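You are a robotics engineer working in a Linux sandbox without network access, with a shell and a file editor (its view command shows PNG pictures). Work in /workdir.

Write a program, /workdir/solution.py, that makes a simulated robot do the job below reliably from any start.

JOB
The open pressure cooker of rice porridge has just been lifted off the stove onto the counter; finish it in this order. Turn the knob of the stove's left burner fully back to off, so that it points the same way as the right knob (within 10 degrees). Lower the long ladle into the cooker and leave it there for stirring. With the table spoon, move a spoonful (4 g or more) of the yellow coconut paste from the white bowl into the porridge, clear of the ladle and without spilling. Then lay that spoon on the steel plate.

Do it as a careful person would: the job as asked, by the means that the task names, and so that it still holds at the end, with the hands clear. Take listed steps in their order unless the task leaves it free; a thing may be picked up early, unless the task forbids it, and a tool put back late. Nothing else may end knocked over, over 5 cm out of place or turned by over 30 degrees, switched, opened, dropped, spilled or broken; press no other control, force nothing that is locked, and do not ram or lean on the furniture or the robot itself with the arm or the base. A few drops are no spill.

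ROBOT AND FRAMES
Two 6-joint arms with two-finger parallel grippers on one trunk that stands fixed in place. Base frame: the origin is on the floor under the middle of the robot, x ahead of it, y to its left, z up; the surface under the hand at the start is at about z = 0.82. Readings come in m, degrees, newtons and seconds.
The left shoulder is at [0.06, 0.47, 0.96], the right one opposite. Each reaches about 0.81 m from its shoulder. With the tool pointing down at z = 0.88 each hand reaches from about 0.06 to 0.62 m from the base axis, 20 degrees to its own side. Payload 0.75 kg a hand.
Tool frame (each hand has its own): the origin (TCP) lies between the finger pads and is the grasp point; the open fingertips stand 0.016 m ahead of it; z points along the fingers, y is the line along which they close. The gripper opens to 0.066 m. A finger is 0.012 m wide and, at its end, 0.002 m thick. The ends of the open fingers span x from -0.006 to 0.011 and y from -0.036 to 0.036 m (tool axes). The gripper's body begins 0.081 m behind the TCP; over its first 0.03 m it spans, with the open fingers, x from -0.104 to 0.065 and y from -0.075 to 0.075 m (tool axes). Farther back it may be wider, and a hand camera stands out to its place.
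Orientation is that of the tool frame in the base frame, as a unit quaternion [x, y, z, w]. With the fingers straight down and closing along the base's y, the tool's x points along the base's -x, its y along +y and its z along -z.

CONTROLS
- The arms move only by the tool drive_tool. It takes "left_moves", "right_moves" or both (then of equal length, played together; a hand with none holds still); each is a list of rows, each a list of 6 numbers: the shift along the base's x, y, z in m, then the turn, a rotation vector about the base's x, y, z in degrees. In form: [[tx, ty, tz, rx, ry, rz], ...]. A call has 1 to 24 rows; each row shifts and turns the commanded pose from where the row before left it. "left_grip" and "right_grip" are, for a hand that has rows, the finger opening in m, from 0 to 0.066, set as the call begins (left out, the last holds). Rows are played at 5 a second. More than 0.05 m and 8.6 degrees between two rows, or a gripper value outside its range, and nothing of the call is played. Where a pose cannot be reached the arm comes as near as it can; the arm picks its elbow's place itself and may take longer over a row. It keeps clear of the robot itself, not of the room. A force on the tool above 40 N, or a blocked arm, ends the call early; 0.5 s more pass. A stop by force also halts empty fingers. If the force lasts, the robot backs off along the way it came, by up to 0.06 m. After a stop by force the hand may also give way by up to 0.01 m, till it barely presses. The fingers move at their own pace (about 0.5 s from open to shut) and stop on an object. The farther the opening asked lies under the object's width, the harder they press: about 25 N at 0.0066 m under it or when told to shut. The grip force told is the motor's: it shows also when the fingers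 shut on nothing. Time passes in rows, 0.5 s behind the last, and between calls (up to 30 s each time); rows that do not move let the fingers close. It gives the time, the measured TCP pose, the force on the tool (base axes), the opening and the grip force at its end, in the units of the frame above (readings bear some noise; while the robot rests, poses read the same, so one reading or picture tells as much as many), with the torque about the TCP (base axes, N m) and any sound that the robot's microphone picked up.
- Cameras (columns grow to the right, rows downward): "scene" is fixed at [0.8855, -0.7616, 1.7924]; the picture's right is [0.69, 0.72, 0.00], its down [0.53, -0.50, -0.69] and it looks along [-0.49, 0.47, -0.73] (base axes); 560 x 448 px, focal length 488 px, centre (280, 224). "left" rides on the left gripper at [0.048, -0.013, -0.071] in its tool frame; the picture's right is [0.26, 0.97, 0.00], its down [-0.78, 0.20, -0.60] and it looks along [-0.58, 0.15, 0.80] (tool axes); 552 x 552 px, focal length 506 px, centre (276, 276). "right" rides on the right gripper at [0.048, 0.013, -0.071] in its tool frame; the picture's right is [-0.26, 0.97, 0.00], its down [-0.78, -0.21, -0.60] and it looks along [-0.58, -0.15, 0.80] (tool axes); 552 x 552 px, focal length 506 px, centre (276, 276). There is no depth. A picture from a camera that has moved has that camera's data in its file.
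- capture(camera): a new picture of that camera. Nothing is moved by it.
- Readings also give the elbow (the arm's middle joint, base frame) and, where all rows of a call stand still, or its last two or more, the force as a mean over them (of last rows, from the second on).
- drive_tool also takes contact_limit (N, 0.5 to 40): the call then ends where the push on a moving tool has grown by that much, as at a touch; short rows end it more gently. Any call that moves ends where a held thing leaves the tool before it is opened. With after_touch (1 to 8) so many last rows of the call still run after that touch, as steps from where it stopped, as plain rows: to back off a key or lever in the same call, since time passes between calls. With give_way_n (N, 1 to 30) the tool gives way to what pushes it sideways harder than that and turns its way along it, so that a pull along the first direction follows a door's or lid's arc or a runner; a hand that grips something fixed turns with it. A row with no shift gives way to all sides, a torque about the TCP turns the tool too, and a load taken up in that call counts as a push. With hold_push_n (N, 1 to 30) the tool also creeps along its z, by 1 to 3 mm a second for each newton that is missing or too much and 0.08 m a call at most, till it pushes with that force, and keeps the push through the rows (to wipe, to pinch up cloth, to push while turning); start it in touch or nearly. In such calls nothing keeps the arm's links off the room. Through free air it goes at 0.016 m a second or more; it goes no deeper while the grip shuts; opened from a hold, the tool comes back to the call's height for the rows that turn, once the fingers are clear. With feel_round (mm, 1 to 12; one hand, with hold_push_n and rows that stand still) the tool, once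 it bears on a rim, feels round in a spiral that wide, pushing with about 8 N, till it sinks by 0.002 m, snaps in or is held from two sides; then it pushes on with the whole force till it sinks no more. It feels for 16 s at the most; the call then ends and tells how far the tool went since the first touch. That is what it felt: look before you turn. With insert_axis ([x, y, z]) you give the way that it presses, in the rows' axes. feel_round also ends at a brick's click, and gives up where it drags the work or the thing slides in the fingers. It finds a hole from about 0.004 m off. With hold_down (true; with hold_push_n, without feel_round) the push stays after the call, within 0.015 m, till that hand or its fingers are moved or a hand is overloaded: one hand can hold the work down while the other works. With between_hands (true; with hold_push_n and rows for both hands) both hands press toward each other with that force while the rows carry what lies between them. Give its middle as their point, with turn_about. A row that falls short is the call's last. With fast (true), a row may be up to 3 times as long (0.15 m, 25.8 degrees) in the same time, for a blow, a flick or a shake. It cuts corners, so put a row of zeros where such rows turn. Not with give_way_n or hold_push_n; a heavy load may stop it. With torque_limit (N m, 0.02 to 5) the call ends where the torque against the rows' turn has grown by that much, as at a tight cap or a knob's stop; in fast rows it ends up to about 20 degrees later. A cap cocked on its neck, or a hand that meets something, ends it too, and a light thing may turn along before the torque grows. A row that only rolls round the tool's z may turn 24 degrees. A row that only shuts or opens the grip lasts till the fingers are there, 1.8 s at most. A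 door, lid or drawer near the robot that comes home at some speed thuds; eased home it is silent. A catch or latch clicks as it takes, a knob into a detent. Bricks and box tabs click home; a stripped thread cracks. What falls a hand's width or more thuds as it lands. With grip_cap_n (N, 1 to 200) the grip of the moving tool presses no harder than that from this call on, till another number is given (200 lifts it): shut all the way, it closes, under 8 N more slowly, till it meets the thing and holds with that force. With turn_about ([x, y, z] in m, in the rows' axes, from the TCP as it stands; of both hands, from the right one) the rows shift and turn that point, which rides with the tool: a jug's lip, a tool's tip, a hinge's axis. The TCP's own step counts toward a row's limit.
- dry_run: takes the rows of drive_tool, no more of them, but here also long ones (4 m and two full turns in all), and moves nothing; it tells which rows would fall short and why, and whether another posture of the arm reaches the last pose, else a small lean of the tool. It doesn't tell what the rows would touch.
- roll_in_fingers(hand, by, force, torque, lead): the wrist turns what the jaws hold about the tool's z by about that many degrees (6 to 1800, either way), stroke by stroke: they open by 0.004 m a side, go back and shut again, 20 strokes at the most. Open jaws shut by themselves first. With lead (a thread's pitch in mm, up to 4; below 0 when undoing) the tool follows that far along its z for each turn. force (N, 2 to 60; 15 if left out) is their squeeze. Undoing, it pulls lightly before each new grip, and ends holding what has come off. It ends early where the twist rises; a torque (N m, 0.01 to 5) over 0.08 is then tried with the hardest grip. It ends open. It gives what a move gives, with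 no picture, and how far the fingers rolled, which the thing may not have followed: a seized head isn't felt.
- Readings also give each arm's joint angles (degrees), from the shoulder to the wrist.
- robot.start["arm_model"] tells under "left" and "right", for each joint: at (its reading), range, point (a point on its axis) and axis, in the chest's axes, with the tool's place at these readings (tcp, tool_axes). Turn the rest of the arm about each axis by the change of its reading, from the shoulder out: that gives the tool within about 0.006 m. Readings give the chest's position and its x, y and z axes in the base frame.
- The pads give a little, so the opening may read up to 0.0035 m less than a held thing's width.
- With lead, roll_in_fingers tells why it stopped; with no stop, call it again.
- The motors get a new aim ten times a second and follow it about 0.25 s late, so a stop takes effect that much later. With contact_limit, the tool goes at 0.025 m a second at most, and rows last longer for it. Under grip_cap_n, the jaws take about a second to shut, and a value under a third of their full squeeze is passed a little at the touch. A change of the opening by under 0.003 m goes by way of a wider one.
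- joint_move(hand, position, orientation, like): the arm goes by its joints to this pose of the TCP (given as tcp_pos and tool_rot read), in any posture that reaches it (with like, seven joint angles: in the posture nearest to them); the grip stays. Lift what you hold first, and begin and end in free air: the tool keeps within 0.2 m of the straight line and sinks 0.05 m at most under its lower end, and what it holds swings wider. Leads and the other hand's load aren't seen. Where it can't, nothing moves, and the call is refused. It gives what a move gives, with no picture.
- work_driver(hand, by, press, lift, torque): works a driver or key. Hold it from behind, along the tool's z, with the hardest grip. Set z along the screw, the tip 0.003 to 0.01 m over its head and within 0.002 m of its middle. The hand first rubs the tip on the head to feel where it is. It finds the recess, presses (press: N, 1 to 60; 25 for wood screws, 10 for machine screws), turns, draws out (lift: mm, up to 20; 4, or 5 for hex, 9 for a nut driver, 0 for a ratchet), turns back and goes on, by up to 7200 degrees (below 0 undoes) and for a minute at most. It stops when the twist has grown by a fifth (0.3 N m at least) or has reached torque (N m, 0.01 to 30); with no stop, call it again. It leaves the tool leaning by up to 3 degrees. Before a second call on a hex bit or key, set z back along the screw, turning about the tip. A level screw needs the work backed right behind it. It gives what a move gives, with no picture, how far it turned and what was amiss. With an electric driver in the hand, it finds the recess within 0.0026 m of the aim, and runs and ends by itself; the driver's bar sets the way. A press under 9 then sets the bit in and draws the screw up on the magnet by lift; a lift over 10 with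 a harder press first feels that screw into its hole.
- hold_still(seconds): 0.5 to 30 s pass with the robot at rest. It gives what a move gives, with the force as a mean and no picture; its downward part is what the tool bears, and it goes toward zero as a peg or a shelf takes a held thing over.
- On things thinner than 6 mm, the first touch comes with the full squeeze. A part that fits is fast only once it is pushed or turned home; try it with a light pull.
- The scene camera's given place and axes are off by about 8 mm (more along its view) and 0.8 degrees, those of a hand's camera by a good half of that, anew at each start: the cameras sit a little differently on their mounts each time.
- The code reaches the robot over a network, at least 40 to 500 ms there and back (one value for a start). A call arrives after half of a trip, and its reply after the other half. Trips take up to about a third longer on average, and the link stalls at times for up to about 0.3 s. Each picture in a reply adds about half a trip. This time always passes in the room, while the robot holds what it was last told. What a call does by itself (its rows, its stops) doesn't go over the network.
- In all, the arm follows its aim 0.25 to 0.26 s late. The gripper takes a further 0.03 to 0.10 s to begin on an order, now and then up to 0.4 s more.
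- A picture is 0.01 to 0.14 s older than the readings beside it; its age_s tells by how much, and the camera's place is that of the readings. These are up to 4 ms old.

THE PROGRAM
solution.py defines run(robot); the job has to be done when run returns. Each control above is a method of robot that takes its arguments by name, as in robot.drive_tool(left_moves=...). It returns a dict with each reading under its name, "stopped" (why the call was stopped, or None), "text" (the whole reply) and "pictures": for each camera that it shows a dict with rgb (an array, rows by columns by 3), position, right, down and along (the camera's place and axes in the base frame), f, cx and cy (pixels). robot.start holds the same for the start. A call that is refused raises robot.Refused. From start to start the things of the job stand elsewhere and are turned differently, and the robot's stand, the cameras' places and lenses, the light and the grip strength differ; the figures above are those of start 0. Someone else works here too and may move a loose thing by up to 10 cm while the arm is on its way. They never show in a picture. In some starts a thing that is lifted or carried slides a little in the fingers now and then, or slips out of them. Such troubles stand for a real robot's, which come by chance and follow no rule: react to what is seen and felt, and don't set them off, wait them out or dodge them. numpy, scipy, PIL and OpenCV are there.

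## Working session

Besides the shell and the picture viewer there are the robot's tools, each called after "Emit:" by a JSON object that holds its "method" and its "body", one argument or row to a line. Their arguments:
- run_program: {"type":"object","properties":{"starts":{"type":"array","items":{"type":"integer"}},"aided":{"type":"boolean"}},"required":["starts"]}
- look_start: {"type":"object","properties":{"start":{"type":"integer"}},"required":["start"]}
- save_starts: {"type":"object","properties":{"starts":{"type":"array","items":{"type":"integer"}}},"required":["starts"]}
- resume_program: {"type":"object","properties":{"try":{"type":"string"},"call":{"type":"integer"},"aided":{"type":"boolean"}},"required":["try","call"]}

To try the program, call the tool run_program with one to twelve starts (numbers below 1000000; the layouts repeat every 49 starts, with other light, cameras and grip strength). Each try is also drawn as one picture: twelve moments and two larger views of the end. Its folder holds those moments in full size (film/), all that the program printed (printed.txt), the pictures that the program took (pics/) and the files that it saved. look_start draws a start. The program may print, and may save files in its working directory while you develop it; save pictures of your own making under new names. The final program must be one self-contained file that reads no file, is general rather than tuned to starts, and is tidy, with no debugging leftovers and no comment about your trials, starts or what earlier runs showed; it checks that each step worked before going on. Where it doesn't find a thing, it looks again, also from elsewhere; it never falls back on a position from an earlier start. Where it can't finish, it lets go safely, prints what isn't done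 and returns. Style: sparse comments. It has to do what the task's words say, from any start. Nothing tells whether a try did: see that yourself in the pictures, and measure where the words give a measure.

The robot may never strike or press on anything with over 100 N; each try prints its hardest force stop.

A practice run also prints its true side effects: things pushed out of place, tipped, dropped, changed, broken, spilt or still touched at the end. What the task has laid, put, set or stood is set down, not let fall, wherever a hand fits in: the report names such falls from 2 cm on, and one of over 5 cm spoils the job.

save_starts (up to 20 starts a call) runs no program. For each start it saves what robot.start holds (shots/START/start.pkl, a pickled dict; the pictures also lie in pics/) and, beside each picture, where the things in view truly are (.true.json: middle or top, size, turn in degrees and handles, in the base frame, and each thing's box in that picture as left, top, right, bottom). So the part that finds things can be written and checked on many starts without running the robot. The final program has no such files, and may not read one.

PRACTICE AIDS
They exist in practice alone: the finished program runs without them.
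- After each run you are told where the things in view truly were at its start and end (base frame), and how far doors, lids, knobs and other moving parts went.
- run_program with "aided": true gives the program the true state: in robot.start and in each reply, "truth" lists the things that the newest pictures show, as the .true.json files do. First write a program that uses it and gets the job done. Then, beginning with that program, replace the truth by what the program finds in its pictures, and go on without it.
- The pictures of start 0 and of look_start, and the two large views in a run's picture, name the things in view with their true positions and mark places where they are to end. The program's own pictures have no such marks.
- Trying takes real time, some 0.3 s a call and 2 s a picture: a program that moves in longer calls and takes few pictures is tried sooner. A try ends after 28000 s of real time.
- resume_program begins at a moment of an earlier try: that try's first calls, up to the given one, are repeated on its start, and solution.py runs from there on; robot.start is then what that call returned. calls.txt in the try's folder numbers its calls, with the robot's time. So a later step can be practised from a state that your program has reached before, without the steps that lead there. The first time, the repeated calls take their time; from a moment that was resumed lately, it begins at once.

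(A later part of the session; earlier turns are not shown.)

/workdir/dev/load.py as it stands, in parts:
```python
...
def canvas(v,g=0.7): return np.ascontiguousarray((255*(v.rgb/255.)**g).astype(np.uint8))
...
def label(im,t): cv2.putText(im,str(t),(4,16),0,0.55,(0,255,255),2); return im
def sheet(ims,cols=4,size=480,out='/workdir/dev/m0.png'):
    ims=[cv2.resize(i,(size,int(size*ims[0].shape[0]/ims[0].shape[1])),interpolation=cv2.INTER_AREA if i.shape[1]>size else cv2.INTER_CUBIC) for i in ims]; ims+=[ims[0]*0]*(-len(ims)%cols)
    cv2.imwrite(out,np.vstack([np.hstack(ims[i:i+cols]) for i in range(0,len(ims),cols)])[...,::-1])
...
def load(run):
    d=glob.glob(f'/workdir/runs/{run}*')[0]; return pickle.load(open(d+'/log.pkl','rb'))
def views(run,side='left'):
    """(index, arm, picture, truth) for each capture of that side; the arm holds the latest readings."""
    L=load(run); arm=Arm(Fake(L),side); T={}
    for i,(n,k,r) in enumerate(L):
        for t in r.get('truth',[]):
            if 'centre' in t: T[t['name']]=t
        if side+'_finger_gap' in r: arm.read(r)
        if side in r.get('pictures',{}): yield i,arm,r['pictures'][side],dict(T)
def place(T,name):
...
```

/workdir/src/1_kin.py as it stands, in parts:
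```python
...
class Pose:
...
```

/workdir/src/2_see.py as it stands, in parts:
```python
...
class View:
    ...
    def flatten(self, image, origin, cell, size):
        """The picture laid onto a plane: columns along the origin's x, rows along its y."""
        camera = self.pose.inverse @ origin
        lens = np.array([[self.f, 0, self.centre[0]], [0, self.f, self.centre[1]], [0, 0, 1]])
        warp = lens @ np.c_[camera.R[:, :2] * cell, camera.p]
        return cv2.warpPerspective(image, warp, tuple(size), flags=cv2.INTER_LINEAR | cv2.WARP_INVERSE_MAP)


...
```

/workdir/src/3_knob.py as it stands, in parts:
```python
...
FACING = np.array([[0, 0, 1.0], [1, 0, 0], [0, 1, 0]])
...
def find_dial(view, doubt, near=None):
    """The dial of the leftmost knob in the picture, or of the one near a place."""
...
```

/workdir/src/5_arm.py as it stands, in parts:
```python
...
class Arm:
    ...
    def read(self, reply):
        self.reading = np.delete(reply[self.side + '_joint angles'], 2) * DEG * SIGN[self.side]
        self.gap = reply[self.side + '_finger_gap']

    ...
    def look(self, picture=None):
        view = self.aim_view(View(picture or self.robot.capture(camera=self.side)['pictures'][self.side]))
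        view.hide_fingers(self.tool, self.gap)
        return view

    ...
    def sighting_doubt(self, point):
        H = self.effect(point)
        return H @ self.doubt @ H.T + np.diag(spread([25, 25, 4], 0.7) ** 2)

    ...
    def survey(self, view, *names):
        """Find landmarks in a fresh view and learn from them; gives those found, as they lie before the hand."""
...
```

```bash
cd /workdir; cat src/2_see.py; cat src/3_knob.py
```

```text
# ---------------------------------------------------------------- outlines

class Shape:
    """An outline that runs anticlockwise seen from above. Polarity 1: brighter inside, -1: darker, 0: either.

    With a wall angle (degrees from level), only that part of a rim counts whose outer wall is hidden."""

    def __init__(self, lines, spacing, polarity=0, wall=None):
        points, tangents = [], []
        for line in lines:
            line = np.asarray(line, float)
            run = np.r_[0, np.cumsum(norm(np.diff(line, axis=0)))]
            at = np.arange(spacing / 2, run[-1], spacing)
            part = np.searchsorted(run, at) - 1
            along = (line[part + 1] - line[part]) / np.diff(run)[part, None]
            points.append(line[part] + along * (at - run[part])[:, None])
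            tangents.append(along)
        self.points, self.tangents, self.polarity = np.vstack(points), np.vstack(tangents), polarity
        self.outward = np.cross(self.tangents, UP)
        self.wall = None if wall is None else self.outward * np.sin(wall * DEG) - UP * np.cos(wall * DEG)


def ring(radius, start=0, end=360):
    a = np.linspace(start, end, 181) * DEG
    return np.c_[np.cos(a), np.sin(a), 0 * a] * radius


def finger_edges(gap):
    edge = np.array([[14.2, 18.6, -20], [8, 0, 16], [-2.3, -0.2, 15.4], [-20.4, 5, -35]]) * MM + [0, gap / 2, 0]
    return [edge, edge * [1, -1, 1]]


RIM_RADIUS = {'bowl': 0.066, 'plate': 0.104, 'cooker': 0.09}
HEIGHT = {'bowl': 0.879, 'plate': 0.84, 'cooker': 0.96, 'knob': 0.873}
SHAPES = {'bowl': Shape([ring(RIM_RADIUS['bowl'])], 0.003, 1, wall=66),
          'plate': Shape([ring(RIM_RADIUS['plate'])], 0.005, 1, wall=50),
          'cooker': Shape([ring(RIM_RADIUS['cooker'])], 0.004, -1)}


# ---------------------------------------------------------------- pictures

class View:
    def __init__(self, picture, pose=None):
        self.rgb = np.asarray(picture['rgb'], np.float32)
        axes = np.array([picture['right'], picture['down'], picture['along']], float).T
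        self.pose = pose or Pose(picture['position'], Rotation.from_matrix(axes).as_matrix())
        self.f, self.centre = picture['f'], np.array([picture['cx'], picture['cy']]) - 0.5
        self.grey = cv2.GaussianBlur(self.rgb.mean(2), (0, 0), 1.0)
        self.free = np.zeros(self.grey.shape, np.float32)
        self.free[3:-3, 3:-3] = 1

    def project(self, points):
        c = (np.asarray(points) - self.pose.p) @ self.pose.R
        return c[..., :2] / np.maximum(c[..., 2:], 1e-3) * self.f + self.centre

    def on_plane(self, uv, point, normal=UP):
        uv = (np.asarray(uv, float) - self.centre) / self.f
        ray = np.concatenate([uv, np.ones(uv.shape[:-1] + (1,))], -1) @ self.pose.R.T
        return self.pose.p + ray * ((point - self.pose.p) @ normal / (ray @ normal))[..., None]

    def sample(self, image, uv):
        return map_coordinates(image, [uv[..., 1], uv[..., 0]], order=1, mode='nearest')

    def colours(self, points):
        """Colours at those of the points that are in sight."""
        uv = self.project(points)
        uv = np.rint(uv[self.sample(self.free, uv) > 0.99]).astype(int)
        return self.rgb[uv[:, 1], uv[:, 0]]

    def hide_fingers(self, tool, gap):
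        covered = np.zeros(self.grey.shape, np.uint8)
        for edge in finger_edges(gap):
            a, b, c, d = self.project(tool @ edge)
            far = [b + (a - b) / norm(a - b) * 900, c + (d - c) / norm(d - c) * 900]
            cv2.fillPoly(covered, [np.int32([far[0], b, c, far[1], far[0] + far[1] - b])], 1)
        self.free *= 1 - cv2.dilate(covered, np.ones((9, 9), np.uint8))

    def trace(self, shape, pose):
        """The outline's pixels, their outward normals, and which of them are in sight."""
        points = pose @ shape.points
        uv = self.project(points)
        along = self.project(points + shape.tangents @ pose.R.T * 1e-4) - uv
        normal = np.c_[-along[:, 1], along[:, 0]] / np.maximum(norm(along), 1e-9)[:, None]
        seen = self.sample(self.free, uv) > 0.99
        if shape.wall is not None:
            seen &= ((self.pose.p - points) * (shape.wall @ pose.R.T)).sum(1) < 0.05 * norm(self.pose.p - points)
        return uv, normal, seen

    def edges(self, uv, normal, reach, polarity):
        """Offset and relative strength of the best edge across each outline pixel."""
        steps = np.arange(-reach - 1, reach + 1.01, 0.25)
        across = uv[:, None] + normal[:, None] * steps[:, None]
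        side = np.c_[-normal[:, 1], normal[:, 0]][:, None] * 1.5
        value = sum(self.sample(self.grey, across + k * side) for k in (-1, 0, 1)) / 3
        drop = (value[:, :-8] - value[:, 8:]) * (self.sample(self.free, across[:, 4:-4]) > 0.99)
        drop = drop * polarity if polarity else np.abs(drop)
        best = (drop * (1 - 0.4 * (steps[4:-4] / reach) ** 2)).argmax(1)
        rows = np.arange(len(uv))
        return steps[4:-4][best], drop[rows, best] / (value[rows, best + 4] + 30)

    def flatten(self, image, origin, cell, size):
        """The picture laid onto a plane: columns along the origin's x, rows along its y."""
        camera = self.pose.inverse @ origin
        lens = np.array([[self.f, 0, self.centre[0]], [0, self.f, self.centre[1]], [0, 0, 1]])
        warp = lens @ np.c_[camera.R[:, :2] * cell, camera.p]
        return cv2.warpPerspective(image, warp, tuple(size), flags=cv2.INTER_LINEAR | cv2.WARP_INVERSE_MAP)


def spread(shift, tilt, spin=None):
    """Standard deviations of a pose from mm and degrees."""
    return np.r_[np.broadcast_to(shift, 3) * MM, np.array([tilt, tilt, tilt if spin is None else spin]) * DEG]


def align(view, points, targets, normals, pose, guess, doubt, noise=0.7):
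    """Robust fit of a pose to pixel targets, held near a guess. Gives the pose, its information and the misses."""
    prior = np.linalg.inv(doubt) if doubt.ndim == 2 else np.diag(doubt ** -2.0)
    for softness in (3, 2, 1.2, 1):
        world = pose @ points
        c = view.pose.inverse @ world
        miss = ((targets - view.project(world)) * normals).sum(1)
        push = np.c_[normals, -(normals * c[:, :2]).sum(1) / c[:, 2]] * view.f / c[:, 2:] @ view.pose.R.T
        J = np.c_[push, np.cross(world - pose.p, push)]
        weight = min(1, 25 / max(len(points), 1)) / (noise ** 2 + (miss / softness) ** 2)
        information = J.T @ (J * weight[:, None])
        pose = pose.nudged(np.linalg.solve(information + prior, J.T @ (weight * miss) + prior @ pose.to(guess)))
    return pose, information, miss


def fit(view, shape, guess, doubt, reaches=(12, 7, 4, 2.5), faint=0.12):
    """Pull an outline onto the picture's edges. The pose carries its information, support and visible share."""
    pose, information = guess, np.zeros((6, 6))
    for reach in reaches:
        uv, normal, seen = view.trace(shape, pose)
        offset, strength = view.edges(uv, normal, reach, shape.polarity)
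        use = seen & (strength > faint)
        targets = uv + normal * offset[:, None]
        pose, information, miss = align(view, shape.points[use], targets[use], normal[use], pose, guess, doubt,
                                        max(0.7, reach / 4))
    pose.information, pose.share = information, seen.mean()
    pose.support = (np.abs(miss) < 1.5).sum() / max(seen.sum(), 1)
    return pose


def search(view, shape, height, headings=(0,), count=4, cell=0.002, least=0.3):
    """The most promising places for an outline lying level at this height."""
    grid = np.stack(np.meshgrid(np.arange(0.12, 0.63, 0.02), np.arange(-0.9, 0.9, 0.02), height), -1).reshape(-1, 3)
    grid = grid[view.sample(view.free, view.project(grid)) > 0.5]
    if not len(grid):
        return []
    corner = grid.min(0) - [0.06, 0.06, 0]
    size = np.ceil((grid.max(0) + 0.06 - corner)[:2] / cell).astype(int)
    origin = Pose(corner - [cell / 4, cell / 4, 0])
    flat = cv2.GaussianBlur(view.flatten(np.log(view.grey + 30), origin, cell / 2, size * 2), (0, 0), 0.8)
    free = cv2.erode(view.flatten(view.free, origin, cell / 2, size * 2), np.ones((7, 7), np.uint8)) > 0.99
    gradient = (cv2.Sobel(flat, -1, 1, 0) + 1j * cv2.Sobel(flat, -1, 0, 1)) * free / 8
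    field = gradient ** 2 / (np.abs(gradient) ** 2 + (25 * cell) ** 2)
    layers = [cv2.GaussianBlur(cv2.resize(np.float32(part), tuple(size), interpolation=cv2.INTER_AREA), (0, 0), 1.2)
              for part in (field.real, field.imag, free)]
    sight = grid.mean(0) - view.pose.p
    best, best_heading = np.full(size[::-1], -1.0), np.zeros(size[::-1])
    for heading in headings:
        points, outward = shape.points @ rz(heading * DEG).T, shape.outward @ rz(heading * DEG).T
        cells = np.rint((points - points[:, 2:] * sight / sight[2])[:, :2] / cell).astype(int)
        low = np.minimum(cells.min(0), 0)
        wanted = (outward[:, 0] + 1j * outward[:, 1]) ** 2
        sums = []
        for layer, values in zip(layers, (wanted.real, wanted.imag, 1)):
            kernel = np.zeros((np.maximum(cells.max(0), 0) - low + 1)[::-1], np.float32)
            np.add.at(kernel, tuple((cells - low).T[::-1]), values / len(cells))
            sums.append(cv2.filter2D(layer, -1, kernel, anchor=tuple(-low), borderType=cv2.BORDER_CONSTANT))
        score = (sums[0] + sums[1]) / np.sqrt(np.maximum(sums[2], least))
        best_heading[score > best] = heading
        best = np.maximum(best, score)
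    found = []
    for _ in range(count):
        row, column = np.unravel_index(best.argmax(), best.shape)
        found.append(lying(corner + [column * cell, row * cell, 0], best_heading[row, column]))
        cv2.circle(best, (int(column), int(row)), int(0.015 / cell), -1, -1)
    return found


def find_mount(picture, side, gap):
    """The hand camera's true place on the tool, from where it sees the fingers."""
    nominal = MOUNT[side]
    view = View(picture, nominal)
    shape = Shape([edge - nominal.p for edge in finger_edges(gap)], 0.0012)
    level = cv2.GaussianBlur(np.log(view.rgb + 20), (0, 0), 1.3)
    field = ((cv2.Sobel(level, -1, 1, 0) + 1j * cv2.Sobel(level, -1, 0, 1)) ** 2).sum(2) / 64
    field /= np.abs(field) + 0.02 * np.sqrt(np.abs(field)) + 1e-9
    field = np.pad(cv2.GaussianBlur(np.dstack([field.real, field.imag]), (0, 0), 2.0), ((1, 1), (1, 1), (0, 0)))
    normal = view.trace(shape, Pose(nominal.p))[1] @ [1, 1j]
    wanted = np.c_[(normal ** 2).real, (normal ** 2).imag][::2]
    steps = np.arange(-16, 16.1, 1) * MM
    shifts = np.stack(np.meshgrid(steps, steps, steps[::2]), -1).reshape(-1, 3) + nominal.p
    uv = np.clip(np.rint(view.project(shape.points[::2] + shifts[:, None])).astype(int) + 1, 0, len(field) - 1)
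    inside = ((uv > 0) & (uv < len(field) - 1)).all(-1).sum(1)
    score = (field[uv[..., 1], uv[..., 0]] * wanted).sum((1, 2)) / np.sqrt(inside + 1)
    found = []
    for _ in range(8):
        shift = shifts[score.argmax()]
        score[norm(shifts - shift) < 0.003] = -1
        found.append(fit(view, shape, Pose(shift), spread(3, 0.3), (8, 5, 3, 2.5), faint=0.025))
    fingers = max(found, key=lambda pose: pose.support)
    mount = Pose(nominal.p) @ fingers.inverse @ nominal
    mount.support = fingers.support
    return mount


def is_yellow(rgb):
    r, g, b = np.moveaxis(rgb, -1, 0)
    return (np.minimum(r, g) - b > 0.16 * g + 8) & (g > 0.72 * r) & (g > 70)


def looks_like(view, name, pose):
    inside = view.colours(pose @ np.vstack([ring(RIM_RADIUS[name] * k) for k in (0.2, 0.45, 0.7)]))
    if len(inside) < 40:
        return False
    r, g, b = np.median(inside, 0)
    if name == 'bowl':
        return is_yellow(inside).mean() > 0.15
    return r > 1.12 * g and r > 1.15 * b if name == 'cooker' else g > 60 and b > 0.7 * r


def find_rim(view, name, doubt):
    found = [fit(view, SHAPES[name], guess, doubt) for guess in search(view, SHAPES[name], HEIGHT[name], cell=0.004)]
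    found = [pose for pose in found
             if pose.support > 0.6 and pose.share > 0.3 and pose.p[0] < 0.66 and looks_like(view, name, pose)]
    return max(found, key=lambda pose: pose.support * np.sqrt(pose.share), default=None)


# ---------------------------------------------------------------- the knob's dial

# The dial's frame lies on the stove's front at the knob's axis, with the base's axes.
HIGH_ENDS = np.array([[0, 23.0, 0], [0, 47.4, 0]]) * MM
OFF_LABEL = np.array([0, 0, 23.4]) * MM
FIN_FRONT, MARK_RADIUS = -26 * MM, 9.4 * MM
FACING = np.array([[0, 0, 1.0], [1, 0, 0], [0, 1, 0]])


def print_at(view, image, dial, middle, size, wider, gaps):
    """Middle and half of the long axis, in the dial's frame, of the brightest print in a window (sizes in mm).

    What is wider than the given box is background; gaps between letters are closed."""
    cell = 0.4

    def box(*sides):
        return np.ones([int(side / cell / 2) * 2 + 1 for side in sides[::-1]], np.uint8)

    window = Pose(middle - np.r_[0, size] * MM / 2, FACING)
    flat, free = (view.flatten(a, dial @ window, cell * MM, np.int32(np.divide(size, cell))) for a in (image, view.free))
    flat = cv2.morphologyEx(flat, cv2.MORPH_TOPHAT, box(*wider)) * free
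    flat -= np.median(flat)
    peak = np.sort(flat, None)[-60]
    count, labels = cv2.connectedComponents(cv2.morphologyEx(np.uint8(flat > 0.5 * peak), cv2.MORPH_CLOSE, box(gaps, gaps)))
    if peak < 8 or count < 2:
        return None
    weight = np.clip(flat / peak - 0.25, 0, 0.5)
    patch = cv2.dilate(np.uint8(labels == np.bincount(labels.flat, weight.flat)[1:].argmax() + 1), box(1, 1))
    rows, columns = np.nonzero(patch)
    if free[rows, columns].min() < 0.5:
        return None
    at, weight = np.c_[columns, rows] * cell * MM, weight[rows, columns]
    sizes, axes = np.linalg.eigh(np.cov(at.T, aweights=weight, ddof=0))
    return window @ np.r_[np.average(at, 0, weight), 0], np.r_[0, axes[:, 1] * np.sqrt(3 * sizes[1])]


def read_dial(view, orange, guess, doubt):
    """Fit the dial to its HIGH and OFF prints and the knob's mark; the pose carries the knob's angle from OFF."""
    white, dial = cv2.GaussianBlur(view.rgb.min(2), (0, 0), 0.7), guess
    for stage in range(5):
        angle = None
        high = print_at(view, orange, dial, HIGH_ENDS.mean(0), (46, 24), (12, 12), 4)
        if high is None or not 0.008 < abs(high[1][1]) < 0.018:
            return None
        half = high[1] * np.sign(high[1][1])
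        pairs = list(zip(HIGH_ENDS, (high[0] - half, high[0] + half)))
        off = stage > 0 and print_at(view, white, dial, OFF_LABEL, (36, 14), (18, 0), 3)
        if off and 0.004 < abs(off[1][1]) < 0.01:
            pairs.append((OFF_LABEL, off[0]))
        mark = stage > 1 and print_at(view, white, dial, np.array([FIN_FRONT, 0.005, 0.005]), (32, 32), (8, 8), 0)
        if mark and 0.004 < norm(mark[1]) < 0.011:
            along = mark[1] * np.sign(mark[1] @ [0, 1, 1]) / norm(mark[1])
            angle = np.arctan2(along[1], along[2]) / DEG
            pairs.append((along * MARK_RADIUS + [FIN_FRONT, 0, 0], mark[0]))
        points, seen = (np.repeat(part, 2, 0) for part in zip(*pairs))
        noise = 0.5 + 0.25 * MM * view.f / norm(dial.p - view.pose.p)
        dial, information, miss = align(view, points, view.project(dial @ seen), np.tile(np.eye(2), (len(pairs), 1)),
                                        dial, guess, doubt, noise)
    agree = np.abs(miss).reshape(-1, 2).max(1) < 4 * noise
    dial.information, dial.support, dial.angle = information, agree.sum() / 4, angle if agree[-1] else None
    return dial


def find_dial(view, doubt, near=None):
    """The dial of the leftmost knob in the picture, or of the one near a place."""
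    r, g, b = np.moveaxis(cv2.GaussianBlur(view.rgb, (0, 0), 0.8), -1, 0)
    orange = np.min([r - b, 2 * (g - b), 3 * (r - g)], 0)
    blur = 0.003 * view.f / (0.45 if near is None else norm(near - view.pose.p))
    tint = np.maximum(orange, -10) / (r + 40) * view.free
    score = cv2.GaussianBlur(tint, (0, 0), blur) - cv2.GaussianBlur(tint, (0, 0), 4 * blur)
    peaks = np.argwhere((score == cv2.dilate(score, np.ones((int(6 * blur),) * 2, np.uint8))) & (score > 0.03))
    found = []
    for uv in sorted(peaks[:, ::-1], key=lambda uv: -score[uv[1], uv[0]]):
        plane = (UP * HEIGHT['knob'], UP) if near is None else (near, FACING[:, 2])
        place = view.on_plane(uv, *plane) - HIGH_ENDS.mean(0)
        if (0.5 < place[0] < 0.8 if near is None else norm(place - near) < 0.07) and len(found) < 5:
            found.append(read_dial(view, orange, Pose(place), doubt))
    found = [dial for dial in found if dial and dial.support > 0.7]
    return max(found, key=lambda dial: dial.support + dial.p[1], default=None)
```

```bash
cd /workdir; cat src/5_arm.py; cat src/6_job.py
```

```text
# ---------------------------------------------------------------- clearance

def hand_points(side, gap):
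    """Points on the gripper, in the tool frame, each with a radius."""
    grid = itertools.product
    rail = [(x, y, z, 0) for x, y, z in grid((-33, 30), range(-76, 77, 19), (-78, -100))]
    camera = [(65, MOUNT[side].p[1] / MM + y, z, 0) for y, z in grid((-12, 12), (-70, -93))]
    housing = [(x, y, z, 0) for x, y, z in grid((-115, -75), (-25, 25), (-95, -135))]
    fingers = [(x, y * (gap / MM / 2 + 28), -50, 0) for x, y in grid((-30, 28), (-1, 1))]
    wrist = [(0, 0, z, 32) for z in range(-120, -201, -20)]
    return np.array(rail + camera + housing + fingers + wrist) * MM


def beyond(sideways, above):
    return np.where((sideways > 0) & (above > 0), np.hypot(sideways, above), np.maximum(sideways, above))


def room_left(points, places):
    """Distance of each point from the counter and from the things at these places."""
    xy, z = points[:, :2], points[:, 2]
    gaps = [z - COUNTER]
    for name, place in places.items():
        if name == 'knob':
            gaps += [beyond(place[0] - xy[:, 0], z - 0.905), beyond(place[0] + 0.03 - xy[:, 0], z - 0.94)]
        elif name == 'cooker':
            gaps.append(beyond(norm(xy - place[:2]) - 0.108, z - 0.962))
            along = np.clip(place[1] - xy[:, 1], -0.105, 0.225)
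            width = 0.022 + 0.2 * np.abs(along)
            gaps.append(beyond(norm(xy - place[:2] + along[:, None] * [0, 1]) - width, z - 0.965))
        elif name in RIM_RADIUS:
            gaps.append(beyond(norm(xy - place[:2]) - RIM_RADIUS[name], z - HEIGHT[name]))
    return np.min(gaps, 0)


# ---------------------------------------------------------------- one arm with its camera

LANDMARKS = list(HEIGHT)


class Arm:
    """Poses here are true ones: the readings are put right by a Kalman filter fed with sightings of landmarks."""

    def __init__(self, robot, side):
        self.robot, self.side = robot, side
        # Joint offsets, shoulder flex per N m, camera turn about the fingertips, then x and y of each landmark.
        self.state = np.zeros(10 + 2 * len(LANDMARKS))
        self.doubt = np.diag(np.r_[np.array([0.6, 0.7, 0.7, 1.6, 1.6, 3.5, 0.08, 0.35, 0.35, 0.35]) * DEG,
                                   np.ones(2 * len(LANDMARKS))] ** 2)
        self.sliding, self.relaxed = np.zeros(6), False
        self.places, self.obstacles, self.load = {}, np.zeros((0, 4)), np.zeros((0, 4))
        self.other = None
        self.read(robot.start)
        self.mount = find_mount(robot.start['pictures'][side], side, self.gap)

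    def read(self, reply):
        self.reading = np.delete(reply[self.side + '_joint angles'], 2) * DEG * SIGN[self.side]
        self.gap = reply[self.side + '_finger_gap']

    def error(self, q):
        return self.state[:6] + np.eye(6)[1] * self.state[6] * (shoulder_load(self.side, q) - 5)

    @property
    def joints(self):
        return self.reading + self.error(self.reading)

    @property
    def tool(self):
        return forward(self.side, self.joints)

    # ---- seeing

    def aim_view(self, view):
        view.pose = self.tool @ Pose(TIP, turn(self.state[7:10])) @ Pose(-TIP) @ self.mount
        return view

    def look(self, picture=None):
        view = self.aim_view(View(picture or self.robot.capture(camera=self.side)['pictures'][self.side]))
        view.hide_fingers(self.tool, self.gap)
        return view

    def effect(self, point):
        """How the pose of a thing seen at this point follows the filter's state."""
        tool, points, axes = chain(self.side, self.joints)
        points = np.vstack([points, points[1], [tool @ TIP] * 3])
        axes = np.vstack([axes, axes[1] * (shoulder_load(self.side, self.reading) - 5), tool.R.T])
        return np.pad(np.hstack([np.cross(axes, point - points), axes]).T, ((0, 0), (0, 2 * len(LANDMARKS))))

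    def sighting_doubt(self, point):
        H = self.effect(point)
        return H @ self.doubt @ H.T + np.diag(spread([25, 25, 4], 0.7) ** 2)

    def learn(self, name, pose):
        k = slice(10 + 2 * LANDMARKS.index(name), 12 + 2 * LANDMARKS.index(name))
        H = self.effect(pose.p)
        play = H[:, :6] * np.array([0.1, 0.15, 0.15, 0.3, 0.3, 0.3]) * DEG
        noise = (np.linalg.inv(pose.information + np.diag(spread(300, 60) ** -2)) + play @ play.T
                 + np.diag(spread(1.2, 0.3) ** 2))
        H[:2, k] = -np.eye(2)
        for moved in (False, True):
            if moved or name not in self.places:
                self.state[k], self.doubt[k], self.doubt[:, k] = pose.p[:2], 0, 0
                self.doubt[k, k] = np.eye(2) * 0.1 ** 2
            miss = pose.to(Pose(np.r_[self.state[k], HEIGHT[name]]))
            weight = np.linalg.inv(H @ self.doubt @ H.T + noise)
            if miss @ weight @ miss < 22:
                gain = self.doubt @ H.T @ weight
                self.state += gain @ miss
                self.doubt -= gain @ H @ self.doubt
                break
        for i, other in enumerate(LANDMARKS):
            if other == name or other in self.places and self.doubt[10 + 2 * i, 10 + 2 * i] < 0.5:
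                self.places[other] = np.r_[self.state[10 + 2 * i:12 + 2 * i], HEIGHT[other]]

    def survey(self, view, *names):
        """Find landmarks in a fresh view and learn from them; gives those found, as they lie before the hand."""
        found = {}
        for name in names:
            doubt = self.sighting_doubt(self.places.get(name, view.pose @ [0, 0, 0.4]))
            if name == 'knob':
                pose = find_dial(view, doubt, self.places.get(name))
            else:
                pose = find_rim(view, name, doubt)
            if pose:
                found[name] = pose, view.pose.inverse @ pose
                self.learn(name, pose)
                self.aim_view(view)
        for pose, seen in found.values():
            pose.p, pose.R = view.pose @ seen.p, view.pose.R @ seen.R
        return {name: pose for name, (pose, _) in found.items()}

    # ---- planning

    def body(self, q, gap):
        tool, points, _ = chain(self.side, q)
        hand = np.vstack([hand_points(self.side, gap), self.load])
        fore = np.c_[np.linspace(points[2], points[3], 7), np.full(7, 0.035)]
        return np.vstack([np.c_[tool @ hand[:, :3], hand[:, 3]], fore])

    def clearance(self, q, gap=OPEN):
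        """Least distance of the arm and its load from the room and the other arm, fingertips aside."""
        if q is None:
            return -1.0
        body = self.body(q, gap)
        apart = norm(body[:, None, :3] - self.obstacles[:, :3]) - self.obstacles[:, 3]
        return (np.minimum(room_left(body[:, :3], self.places), apart.min(1, initial=1)) - body[:, 3]).min()

    def mind(self, other, extra=np.zeros((0, 4))):
        """Take the other arm, where it stands now, and further spheres as obstacles."""
        self.obstacles = np.vstack([other.body(other.joints, OPEN)[::2] + [0, 0, 0, 0.025], extra,
                                    np.r_[other.tool.p, 0.05]])

    def solve(self, tool):
        return solve_joints(self.side, tool)

    def lines(self, waypoints, step=0.04, begin=None):
        """Joint angles along straight lines through the waypoints, or None."""
        path, here = [], begin or self.tool
        for there in waypoints:
            x = here.to(there)
            count = int(max(norm(x[:3]) / step, norm(x[3:]) / min(7 * DEG, step * 6))) + 1
            path += [self.solve(here.nudged(x * (i + 1) / count)) for i in range(count)]
            here = there
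        if any(q is None for q in path) or np.abs(np.diff(path, axis=0)).max(initial=0) > 0.7:
            return None
        return path

    def sweep(self, a, b):
        """Joint angles evenly between two postures, a row apart."""
        poses = [forward(self.side, q) for q in np.linspace(a, b, 9)]
        steps = np.array([one.to(two) for one, two in zip(poses, poses[1:])])
        count = int(8 * max(norm(steps[:, :3]).max() / 0.043, norm(steps[:, 3:]).max() / (7.8 * DEG))) + 1
        return list(np.linspace(a, b, count + 1)[1:])

    def route(self, goal):
        """A path to the goal that keeps as clear as its ends do, by way of higher poses if need be."""
        ends = [self.joints, self.solve(goal)]
        if ends[1] is None:
            return None
        needed = [min(0.025, self.clearance(q) - 0.003) for q in ends]
        for rise, fall in sorted(itertools.product((0, 0.05, 0.1, 0.17, 0.25), repeat=2), key=sum):
            vias = [self.raised(self.tool, rise), self.raised(goal, fall)]
            if any(q is None for q in vias):
                continue
            legs = [self.sweep(ends[0], vias[0]) if rise else [], self.sweep(vias[0] if rise else ends[0], vias[1]),
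                    self.sweep(vias[1], ends[1]) if fall else []]
            path = legs[0] + legs[1] + legs[2]
            if all(self.clearance(q) > min(needed[0] + 0.006 * i, needed[1] + 0.006 * (len(path) - 1 - i), 0.025)
                   and forward(self.side, q).p[2] > min(self.tool.p[2], goal.p[2], 0.95) - 0.01
                   for i, q in enumerate(path)):
                return path
        return None

    def raised(self, tool, rise):
        inward = (SHOULDER[self.side] - tool.p) * [1, 1, 0]
        postures = (self.solve(tool + UP * rise + inward / norm(inward) * rise * k) for k in (0, 0.3, 0.7))
        return next((q for q in postures if q is not None), self.joints if not rise else None)

    # ---- moving

    def play(self, path, grip=None, rest=0, **options):
        """Drive through joint angles, leading the command by what the joints trail. Gives the reason for a stop."""
        q = self.reading
        command = forward(self.side, q + (0 if self.relaxed else trailing(self.side, q, self.sliding)))
        rows = []
        for true in path:
            wanted = true - self.error(true)
            self.sliding = np.clip(self.sliding + (wanted - q) / (0.15 * DEG), -1, 1)
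            q, before = wanted, command
            command = forward(self.side, q + trailing(self.side, q, self.sliding))
            row = before.to(command) / [1, 1, 1, DEG, DEG, DEG]
            parts = int(max(norm(row[:3]) / 0.0495, norm(row[3:]) / 8.5)) + 1
            rows += [(row / parts).tolist()] * parts
        self.relaxed &= not rows
        rows += [[0.0] * 6] * rest
        if grip is not None:
            options[self.side + '_grip'] = grip
        for i in range(0, len(rows), 24):
            self.reply = self.robot.drive_tool(**{self.side + '_moves': rows[i:i + 24]}, **options)
            self.read(self.reply)
            if self.reply['stopped']:
                self.sliding, self.relaxed = np.zeros(6), True
                return self.reply['stopped']
        return None

    def move(self, *waypoints, step=0.04, **options):
        path = self.lines(waypoints, step)
        if path is None:
            raise Trouble(f'the {self.side} arm cannot follow a path')
        return self.play(path, **options)

    def settle(self, goal, within=0.002):
        for _ in range(3):
            if norm(self.tool @ TIP - goal @ TIP) > within:
                self.move(goal)

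    def travel(self, goal, **options):
        for _ in range(3):
            path = self.route(goal)
            if path is None:
                break
            self.play(path, **options)
            if norm(self.tool.p - goal.p) < 0.025 and norm(self.tool.to(goal)[3:]) < 6 * DEG:
                return
        raise Trouble(f'the {self.side} arm finds no clear way')

    def watch(self, spot, distance, dip, heading=None):
        """Take a view of a spot from about this distance and direction."""
        toward = spot - SHOULDER[self.side]
        heading = np.arctan2(toward[1], toward[0]) / DEG if heading is None else heading
        changes = itertools.product((0, 15, -15, 35, -35), (0, -10, 10, -20, -30), (0, 0.06, 0.12, 0.2))
        for swing, tip, back in sorted(changes, key=lambda c: abs(c[0]) / 20 + abs(c[1]) / 10 + c[2] / 0.06):
            sight = lying((0, 0, 0), heading + swing, dip + tip).R[:, 0]
            R = pointing(heading + swing, dip + tip + 36)
            R = turn(np.cross(R @ self.mount.R[:, 2], sight)) @ R
            goal = Pose(spot - sight * (distance + back) - R @ self.mount.p, R)
            q = self.solve(goal)
            if self.clearance(q) > 0.035 and q[2] > 45 * DEG and self.route(goal):
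                self.travel(goal, grip=None if len(self.load) else OPEN)
                return self.look()
        raise Trouble(f'the {self.side} arm finds no place to look from')


# ---------------------------------------------------------------- the job

class Job:
    def __init__(self, robot):
        self.robot = robot
        self.left, self.right = Arm(robot, 'left'), Arm(robot, 'right')
        pictures = robot.start['pictures']
        self.left.survey(self.left.look(pictures['left']), 'bowl', 'plate', 'knob')
        self.right.survey(self.right.look(pictures['right']), 'cooker')
        scene = View(pictures['scene'])
        for name in ('bowl', 'cooker'):
            known = self.left.places.get(name, self.right.places.get(name))
            pose = Pose(known) if known is not None else find_rim(scene, name, spread([30, 30, 12], 2))
            for arm in (self.left, self.right) if pose else ():
                arm.places.setdefault(name, np.r_[pose.p[:2], HEIGHT[name]])

    # ---- the knob

    def knob_approach(self, dial):
        """Tool axes that keep the hand off the bowl and the stove, and the elbow bent, at the lowest stroke."""
        arm = self.left

        def merit(angles):
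            R = pointing(*angles)
            q = arm.solve(Pose(dial + [-0.018, -0.012, -0.003] - R @ TIP, R))
            if q is None:
                return -np.inf
            clear, bend = arm.clearance(q, 0) / MM, (q[2] - UPPER_SKEW) / DEG
            return min(clear - 7, 0.9 * (bend - 29), 12) - 0.03 * abs(angles[2]) - 0.05 * abs(angles[0] + 32)

        return pointing(*max(itertools.product(range(-44, -15, 4), range(17, 39, 3), (-15, 0)), key=merit))

    def turn_knob_off(self):
        arm = self.left
        arm.mind(self.right)
        bowl = arm.places.get('bowl', np.array([0.5, 0.1, 0.88]))
        first = (arm.places.get('knob', bowl + [0.2, -0.08, 0]) * 3 + bowl * 2) / 5
        for side in (0, -0.12, 0.15, -0.25, 0.3):
            if 'knob' in arm.survey(arm.watch(first + [0, side, 0], 0.34, 38, -25), 'bowl', 'knob'):
                break
            arm.places.pop('knob', None)
        else:
            raise Trouble('the knob is not to be seen')
        dial = arm.places['knob']
        R = self.knob_approach(dial)

        def at(x, y, z):
            return Pose(dial + np.array([x, y, z]) * MM - R @ TIP, R)

        arm.travel(at(-58, 18, 22))
        for attempt in range(8):
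            seen = arm.survey(arm.look(), 'knob').get('knob')
            if seen is None or seen.angle is None:
                arm.move(at(-70 - 8 * attempt, 18 + 10 * (-1) ** attempt, 30), grip=OPEN)
                continue
            if abs(seen.angle) < 4:
                arm.move(at(-100, 40, 70))
                return
            dial = seen.p
            side = [at(-36, 22, 9), at(-18, 23, 9)]
            if seen.angle > 50:
                arm.move(at(-36, -8, 18), at(-19, -12, 15), grip=0)
                self.stroke([at(-18, -12, 8), at(-18, -12, -4), at(-22, -11, 2), at(-36, -4, 6)] + side)
            else:
                arm.move(at(-45, 22, 12), *side, grip=0)
            self.stroke([at(-18, 14, 11), at(-18, 2 - attempt, 12), at(-19, 13, 12), at(-36, 20, 14)])
            arm.move(at(-58, 18, 22), grip=OPEN)
        raise Trouble('the knob does not come to OFF')

    def stroke(self, waypoints):
        self.left.move(*waypoints, step=0.014, grip=0)
```

```bash
cd /workdir; cat dev/mk.sh dev/dbg.py dev/x1.py dev/load.py dev/t3.py dev/t1.py
```

```text
#!/bin/sh
cd /workdir; cat src/[0-8]*.py dev/dbg.py dev/$1.py > solution.py; python3 -m py_compile solution.py

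# ======== development wrapper
import pickle, time
np.set_printoptions(precision=1, suppress=True, linewidth=200)
LOG = []; TRUE = {}; NOW = [0.0]
class Spy:
    def __init__(s, robot): s._r = robot; s.start = robot.start; s.Refused = robot.Refused; s.note('start', {}, robot.start)
    def note(s, name, k, r):
        LOG.append((name, k, {a: b for a, b in r.items() if a != 'text'}))
        NOW[0] = r.get('t', NOW[0])
        for t in r.get('truth', []):
            if 'centre' in t: TRUE[t['name']] = t
        extra = [l[:150] for l in r['text'].split('\n') if l and not l.startswith(('left', 'right', 't:', 'chest', 'stops so', 'picture', 'scene'))]
        if extra and name not in ('start', 'capture'): print(f'   !! t={NOW[0]} call {len(LOG)-1}', extra)
    def __getattr__(s, name):
        f = getattr(s._r, name)
        def call(**k):
            r = f(**k); s.note(name, k, r); return r
        return call
def true_place(name):
    key = {'bowl': 'white bowl of coconut paste', 'plate': 'steel plate', 'cooker': 'pressure cooker', 'knob': 'left burner knob'}.get(name, name)
    if key not in TRUE: return np.full(3, np.nan)
    t = TRUE[key]; c = np.array(t['centre'])
    if name == 'cooker': c = c + rz(t['yaw'] * DEG) @ [0.008, 0.057, 0]
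    if name == 'knob': c[0] += 0.009
    if name in HEIGHT: c[2] = HEIGHT[name]
    return c
VERBOSE = set()
_survey = Arm.survey
def survey(self, view, *names):
    f = _survey(self, view, *names)
    if 'see' in VERBOSE:
        print(f' see {self.side[0]} t={NOW[0]} #{len(LOG)-1}', ' '.join(f"{n}:{(p.p-true_place(n))*1e3}s{p.support:.2f}" + (f" ang {p.angle and round(p.angle,1)}/{TRUE.get('left burner knob',{}).get('now')}" if n == 'knob' else '') for n, p in f.items()), 'missing', [n for n in names if n not in f], self.state[:7] / DEG)
    return f
Arm.survey = survey
_play = Arm.play
def play(self, path, *a, **k):
    r = _play(self, path, *a, **k)
    if len(path): LOG[-1][2]['wanted'] = (self.side, path[-1] - self.error(path[-1]), self.sliding.copy())
    if 'move' in VERBOSE and len(path):
        print(f" go {self.side[0]} t={NOW[0]} #{len(LOG)-1} n={len(path)} err {(self.tool @ TIP - forward(self.side, path[-1]) @ TIP)*1e3} F {norm(self.reply[self.side+'_force']):.0f} q3 {self.reading[2]/DEG:.0f}", f"knob {TRUE.get('left burner knob',{}).get('now')}" if 'knob' in VERBOSE else '')
    return r
Arm.play = play
def wrap(body):
    def run(robot):
        try: body(Spy(robot))
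        finally: pickle.dump(LOG, open('log.pkl', 'wb'))
    return run
VERBOSE |= {'see', 'move', 'knob'}
def body(robot):
    t = time.process_time(); job = Job(robot); print('init', round(time.process_time() - t, 2))
    job.turn_knob_off()
    robot.hold_still(seconds=10)
run = wrap(body)
import glob,sys,pickle,json,time
sys.path.insert(0,'/workdir/dev')
for _f in sorted(glob.glob('/workdir/src/[0-8]*.py')): exec(compile(open(_f).read(),_f,'exec'))
from lay import layout
np.set_printoptions(precision=2,suppress=True,linewidth=190)
def start(i): return pickle.load(open(f'/workdir/shots/{i}/start.pkl','rb'))
def joints(r,side): return np.radians(np.delete(r[side+'_joint angles'],2))*SIGN[side]
def canvas(v,g=0.7): return np.ascontiguousarray((255*(v.rgb/255.)**g).astype(np.uint8))
def draw(im,v,shape,pose,col=(0,255,0),r=1):
    uv,n,seen=v.trace(shape,pose)
    for p,s in zip(uv,seen):
        if abs(p).max()<3000: cv2.circle(im,tuple(np.int32(p+.5).tolist()),r,col if s else (255,0,0),-1)
def label(im,t): cv2.putText(im,str(t),(4,16),0,0.55,(0,255,255),2); return im
def sheet(ims,cols=4,size=480,out='/workdir/dev/m0.png'):
    ims=[cv2.resize(i,(size,int(size*ims[0].shape[0]/ims[0].shape[1])),interpolation=cv2.INTER_AREA if i.shape[1]>size else cv2.INTER_CUBIC) for i in ims]; ims+=[ims[0]*0]*(-len(ims)%cols)
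    cv2.imwrite(out,np.vstack([np.hstack(ims[i:i+cols]) for i in range(0,len(ims),cols)])[...,::-1])
class Fake:
    def __init__(s,L): s.start=L[0][2]
def load(run):
    d=glob.glob(f'/workdir/runs/{run}*')[0]; return pickle.load(open(d+'/log.pkl','rb'))
def views(run,side='left'):
    """(index, arm, picture, truth) for each capture of that side; the arm holds the latest readings."""
    L=load(run); arm=Arm(Fake(L),side); T={}
    for i,(n,k,r) in enumerate(L):
        for t in r.get('truth',[]):
            if 'centre' in t: T[t['name']]=t
        if side+'_finger_gap' in r: arm.read(r)
        if side in r.get('pictures',{}): yield i,arm,r['pictures'][side],dict(T)
def place(T,name):
    key={'bowl':'white bowl of coconut paste','plate':'steel plate','cooker':'pressure cooker','knob':'left burner knob'}.get(name,name)
    if key not in T: return np.full(3,np.nan)
    t=T[key]; c=np.array(t['centre'])
    if name=='cooker': c=c+rz(t['yaw']*DEG)@[0.008,0.057,0]
    if name=='knob': c[0]+=0.009
    if name in HEIGHT: c[2]=HEIGHT[name]
    return c
exec(open('/workdir/dev/load.py').read())
ims=[]
def show(v,d,L,tag,keep):
    print(tag,None if d is None else ((d.p-L['knob'])*1e3,rotvec(d.R)/DEG,d.angle and round(d.angle,1),d.support))
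    if keep or d is None:
        im=canvas(v); K=Pose(L['knob']) if d is None else d
        if d is not None:
            a=(d.angle or 90)*DEG
            for p in v.project(d@np.vstack([HIGH_ENDS,OFF_LABEL,[FIN_FRONT,MARK_RADIUS*np.sin(a),MARK_RADIUS*np.cos(a)]])): cv2.circle(im,tuple(np.int32(p+.5).tolist()),1,(255,0,0),-1)
        c=np.int32(v.project(K@[0,0.012,0])); h=int(0.06*v.f/norm(K.p-v.pose.p))
        if (c>0).all() and (c<552).all(): ims.append(label(cv2.resize(np.pad(im,((h,h),(h,h),(0,0)))[c[1]:c[1]+2*h,c[0]:c[0]+2*h],(320,320),interpolation=cv2.INTER_CUBIC),tag))
for i in range(40):
    st=start(i); L=layout(i); side='left'
    m=find_mount(st['pictures'][side],side,st[side+'_finger_gap']); tool=forward(side,joints(st,side))
    v=View(st['pictures'][side],tool@m); v.hide_fingers(tool,st[side+'_finger_gap']); t=time.time()
    d=find_dial(v,spread([25,25,8],2)); show(v,d,L,f'{i} {time.time()-t:.2f}',i<5)
    if i==5:
        for e in pickle.load(open('../runs/009_start5/log.pkl','rb'))+pickle.load(open('../runs/010_start5/log.pkl','rb'))[-1:]:
            q,_,_,gap=e['arms']['left']; tool=forward('left',q); v=View(e['r']['pictures']['left'],tool@m); v.hide_fingers(tool,gap)
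            show(v,find_dial(v,spread([25,25,12],3),L['knob']+[0.015,0.01,0]),L,'near',1)
sheet(ims[:24],6,320)
exec(open('/workdir/dev/load.py').read())
bad=[];M=[];T=0
for i in range(40):
    st=start(i); L=layout(i); o=f'{i:2d}'
    for side in ('left','right','scene'):
        t=time.time()
        if side!='scene':
            m=find_mount(st['pictures'][side],side,st[side+'_finger_gap']); M.append(np.r_[MOUNT[side].to(m)/spread(1,1),m.support,time.time()-t]); tool=forward(side,joints(st,side))
            v=View(st['pictures'][side],tool@m); v.hide_fingers(tool,st[side+'_finger_gap'])
        else: v=View(st['pictures'][side])
        o+=' | '+side[0]
        for name in {'left':('bowl','plate'),'right':('cooker',),'scene':('bowl','cooker','plate')}[side]:
            t=time.time(); p=find_rim(v,name,spread([30,30,12],2.5)); T+=time.time()-t
            o+=f" {name[0]} "+('-' if p is None else f"{'?' if L[name] is None else round(norm(p.p[:2]-L[name])*1e3)},{(p.p[2]-HEIGHT[name])*1e3:.0f} ({p.support:.2f} {p.share:.1f})")
    print(o)
M=np.array(M); print(M.mean(0),M.std(0),M.min(0),M[[8,9,10,11]],T/240)
```

```bash
cd /workdir/dev; cat lay.py; cat > t4.py <<'E'
exec(open('/workdir/dev/load.py').read())
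ims=[]
for i,arm,pic,T in views('015'):
    v=arm.look(pic); K=place(T,'knob')
    ims.append(label(canvas(v),f"{i} {T.get('left burner knob',{}).get('now')}"))
print(len(ims))
sheet(ims[:12],4,440)
E
python3 t4.py
```

```text
import json,pickle,os
import numpy as np
def layout(s):
    T={}
    for c in ('scene','left','right'):
        for t in json.load(open(f'/workdir/shots/{s}/pics/000_{c}.true.json'))['things']:
            if 'centre' in t: T.setdefault(t['name'],t)
            elif t['name']=='steel plate': T['plate top']=t
    c=T['pressure cooker']; a=np.radians(c['yaw']); ax=np.array(c['centre'][:2])+np.array([[np.cos(a),-np.sin(a)],[np.sin(a),np.cos(a)]])@[0.008,0.057]
    pl=T['steel plate']['centre'][:2] if 'steel plate' in T else T['plate top']['top'][:2] if 'plate top' in T else None
    return dict(knob=np.array([0.675,T['left burner knob']['centre'][1],0.873]),cooker=ax,cyaw=c['yaw'],bowl=np.array(T['white bowl of coconut paste']['centre'][:2]),plate=None if pl is None else np.array(pl),
                spoon=np.r_[T['spoon']['centre'][:2],T['spoon']['yaw']],ladle=np.r_[T['ladle']['centre'][:2],T['ladle']['yaw']])
7
```

View /workdir/dev/m0.png

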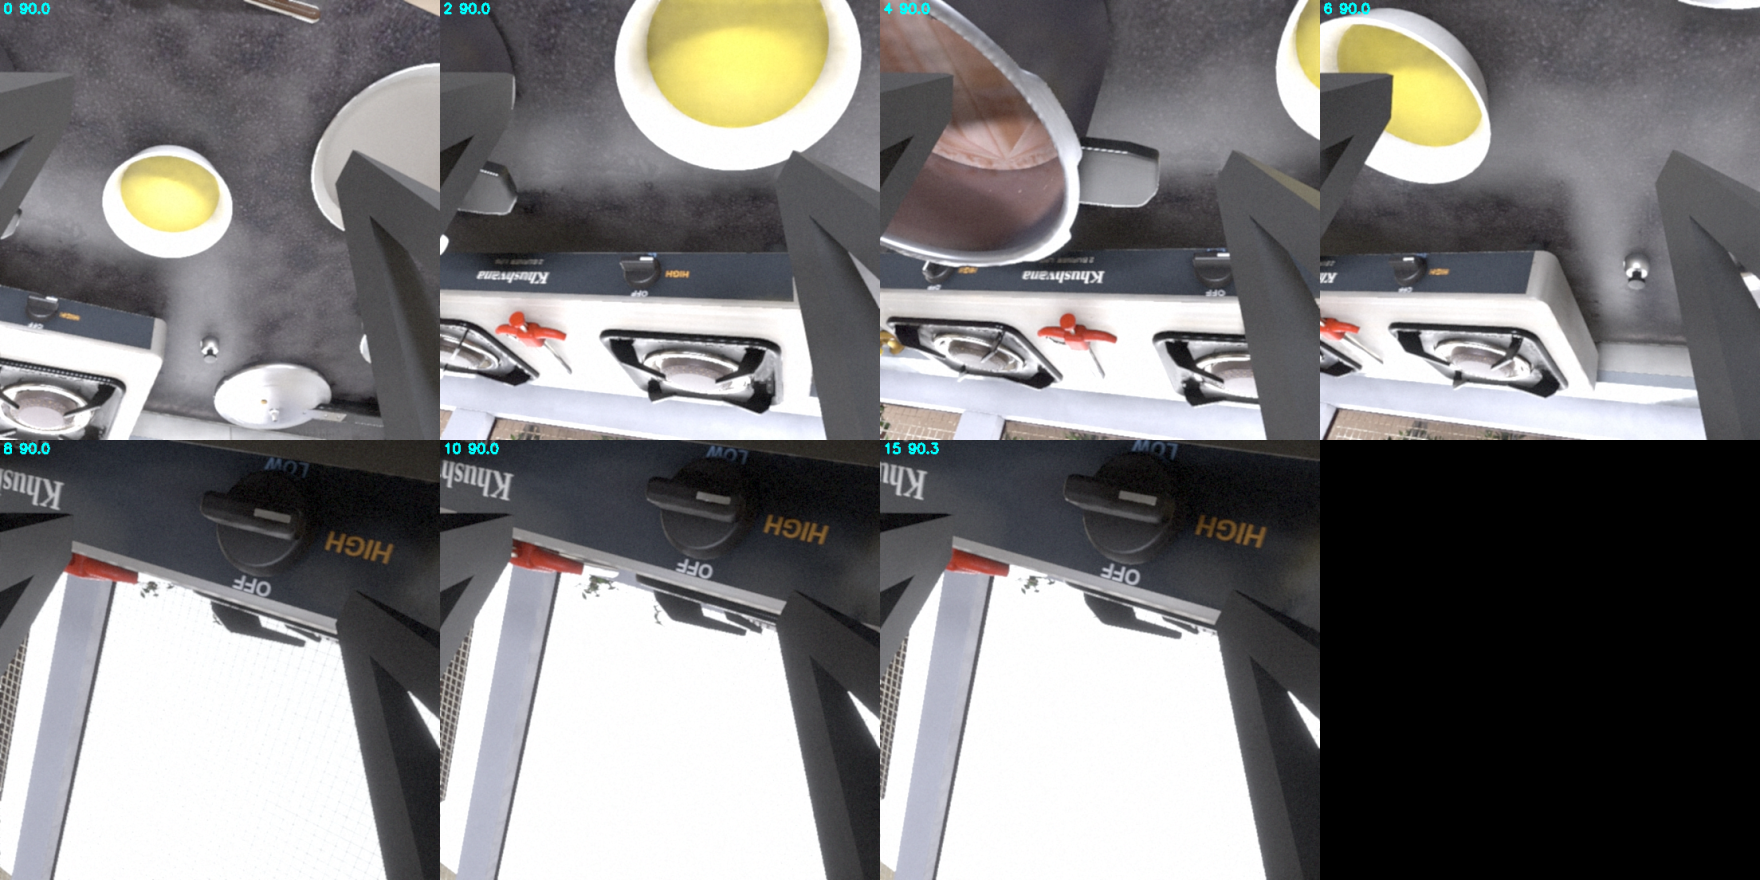

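```bash
cd /workdir/dev; cat > t4.py <<'E'
exec(open('/workdir/dev/load.py').read())
ims=[]
_pa=print_at
def print_at(view,image,dial,middle,size,wider,gaps):
    r=_pa(view,image,dial,middle,size,wider,gaps)
    print('    ',size,None if r is None else (r[0]*1e3,r[1]*1e3)); return r
for i,arm,pic,T in views('015'):
    v=arm.look(pic); K=place(T,'knob')
    print(i)
    if i in (8,15):
        d=find_dial(v,arm.sighting_doubt(K),K); print(d and (d.p-K,d.angle,d.support))
        if d:
            for X in (0,-0.026):
                ims.append(cv2.flip(v.flatten(canvas(v),d@Pose([X,-0.04,-0.04],FACING),0.0002,(500,400)),-1))
    else:
        P=print_at; print_at=_pa
        print({n:(p.p-place(T,n))*1e3 for n,p in arm.survey(v,'bowl','knob').items()}); print_at=P
sheet(ims[:12],2,500)
E
python3 t4.py
```

```text
0
{'bowl': array([-4.76, -6.94, -0.04]), 'knob': array([ -7.45, -11.94,  -0.72])}
2
{'bowl': array([-3.54,  0.31, -0.19]), 'knob': array([-3.04, -1.13, -1.41])}
4
{}
6
{'bowl': array([-3.41, -0.14, -0.34]), 'knob': array([-0.7 , -4.36, -2.32])}
8
     (46, 24) (array([ 0.  , 31.18,  0.11]), array([  0.  , -11.55,  -0.02]))
     (46, 24) (array([ 0. , 35.2, -0. ]), array([  0.  , -12.17,  -0.02]))
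     (36, 14) (array([ 0.  , -1.85, 24.65]), array([ 0.  , -8.24,  0.62]))
     (46, 24) (array([ 0. , 35.6, -0.1]), array([  0.  , -11.69,  -0.06]))
     (36, 14) (array([ 0.  , -0.09, 23.49]), array([ 0.  , -7.93,  0.56]))
     (32, 32) (array([-26.  ,   4.8 ,   4.65]), array([  0.  , -14.26,  -0.16]))
     (46, 24) (array([ 0.  , 35.62, -0.11]), array([  0.  , -11.68,  -0.06]))
     (36, 14) (array([ 0.  , -0.06, 23.48]), array([ 0.  , -7.93,  0.57]))
     (32, 32) (array([-26.  ,   4.81,   4.64]), array([  0.  , -14.29,  -0.16]))
     (46, 24) (array([ 0.  , 35.62, -0.11]), array([  0.  , -11.68,  -0.06]))
     (36, 14) (array([ 0.  , -0.06, 23.47]), array([ 0.  , -7.93,  0.57]))
     (32, 32) (array([-26.  ,   4.81,   4.64]), array([  0.  , -14.29,  -0.16]))
     (46, 24) (array([ 0.  , 53.47,  9.13]), array([ 0.  , -5.02,  1.5 ]))
     (46, 24) None
     (46, 24) (array([ 0.  , 15.25,  9.14]), array([ 0.  , -2.72, -2.02]))
     (46, 24) None
(array([0., 0., 0.]), None, np.float64(0.75))
10
{'knob': array([-0.55, -0.38, -0.4 ])}
15
     (46, 24) (array([ 0.  , 31.85,  0.1 ]), array([  0.  , -11.34,   0.03]))
     (46, 24) (array([ 0.  , 35.26, -0.  ]), array([  0.  , -12.2 ,   0.03]))
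     (36, 14) (array([ 0.  , -3.87, 25.22]), array([ 0.  , -8.48,  0.62]))
     (46, 24) (array([ 0.  , 35.39, -0.11]), array([  0.  , -11.74,  -0.03]))
     (36, 14) (array([ 0.  , -2.37, 24.09]), array([ 0.  , -8.2 ,  0.56]))
     (32, 32) (array([-26.  ,   2.4 ,   4.71]), array([  0.  , -13.41,  -0.01]))
     (46, 24) (array([ 0.  , 35.83, -0.12]), array([  0.  , -11.46,   0.  ]))
     (36, 14) (array([ 0.  , -0.65, 23.55]), array([ 0.  , -7.95,  0.58]))
     (32, 32) (array([-26.  ,   3.74,   4.81]), array([  0.  , -13.66,   0.01]))
     (46, 24) (array([ 0.  , 36.15, -0.09]), array([  0.  , -11.27,   0.02]))
     (36, 14) (array([ 0.  , -0.1 , 23.36]), array([ 0.  , -7.89,  0.58]))
     (32, 32) (array([-26.  ,   4.11,   4.84]), array([  0.  , -13.78,  -0.  ]))
     (46, 24) None
     (46, 24) None
     (46, 24) (array([ 0.  , 14.92, -0.14]), array([ 0.  , -3.41, -0.21]))
     (46, 24) (array([ 0.  , 53.07,  3.5 ]), array([ 0.  , -5.28,  0.41]))
None
```

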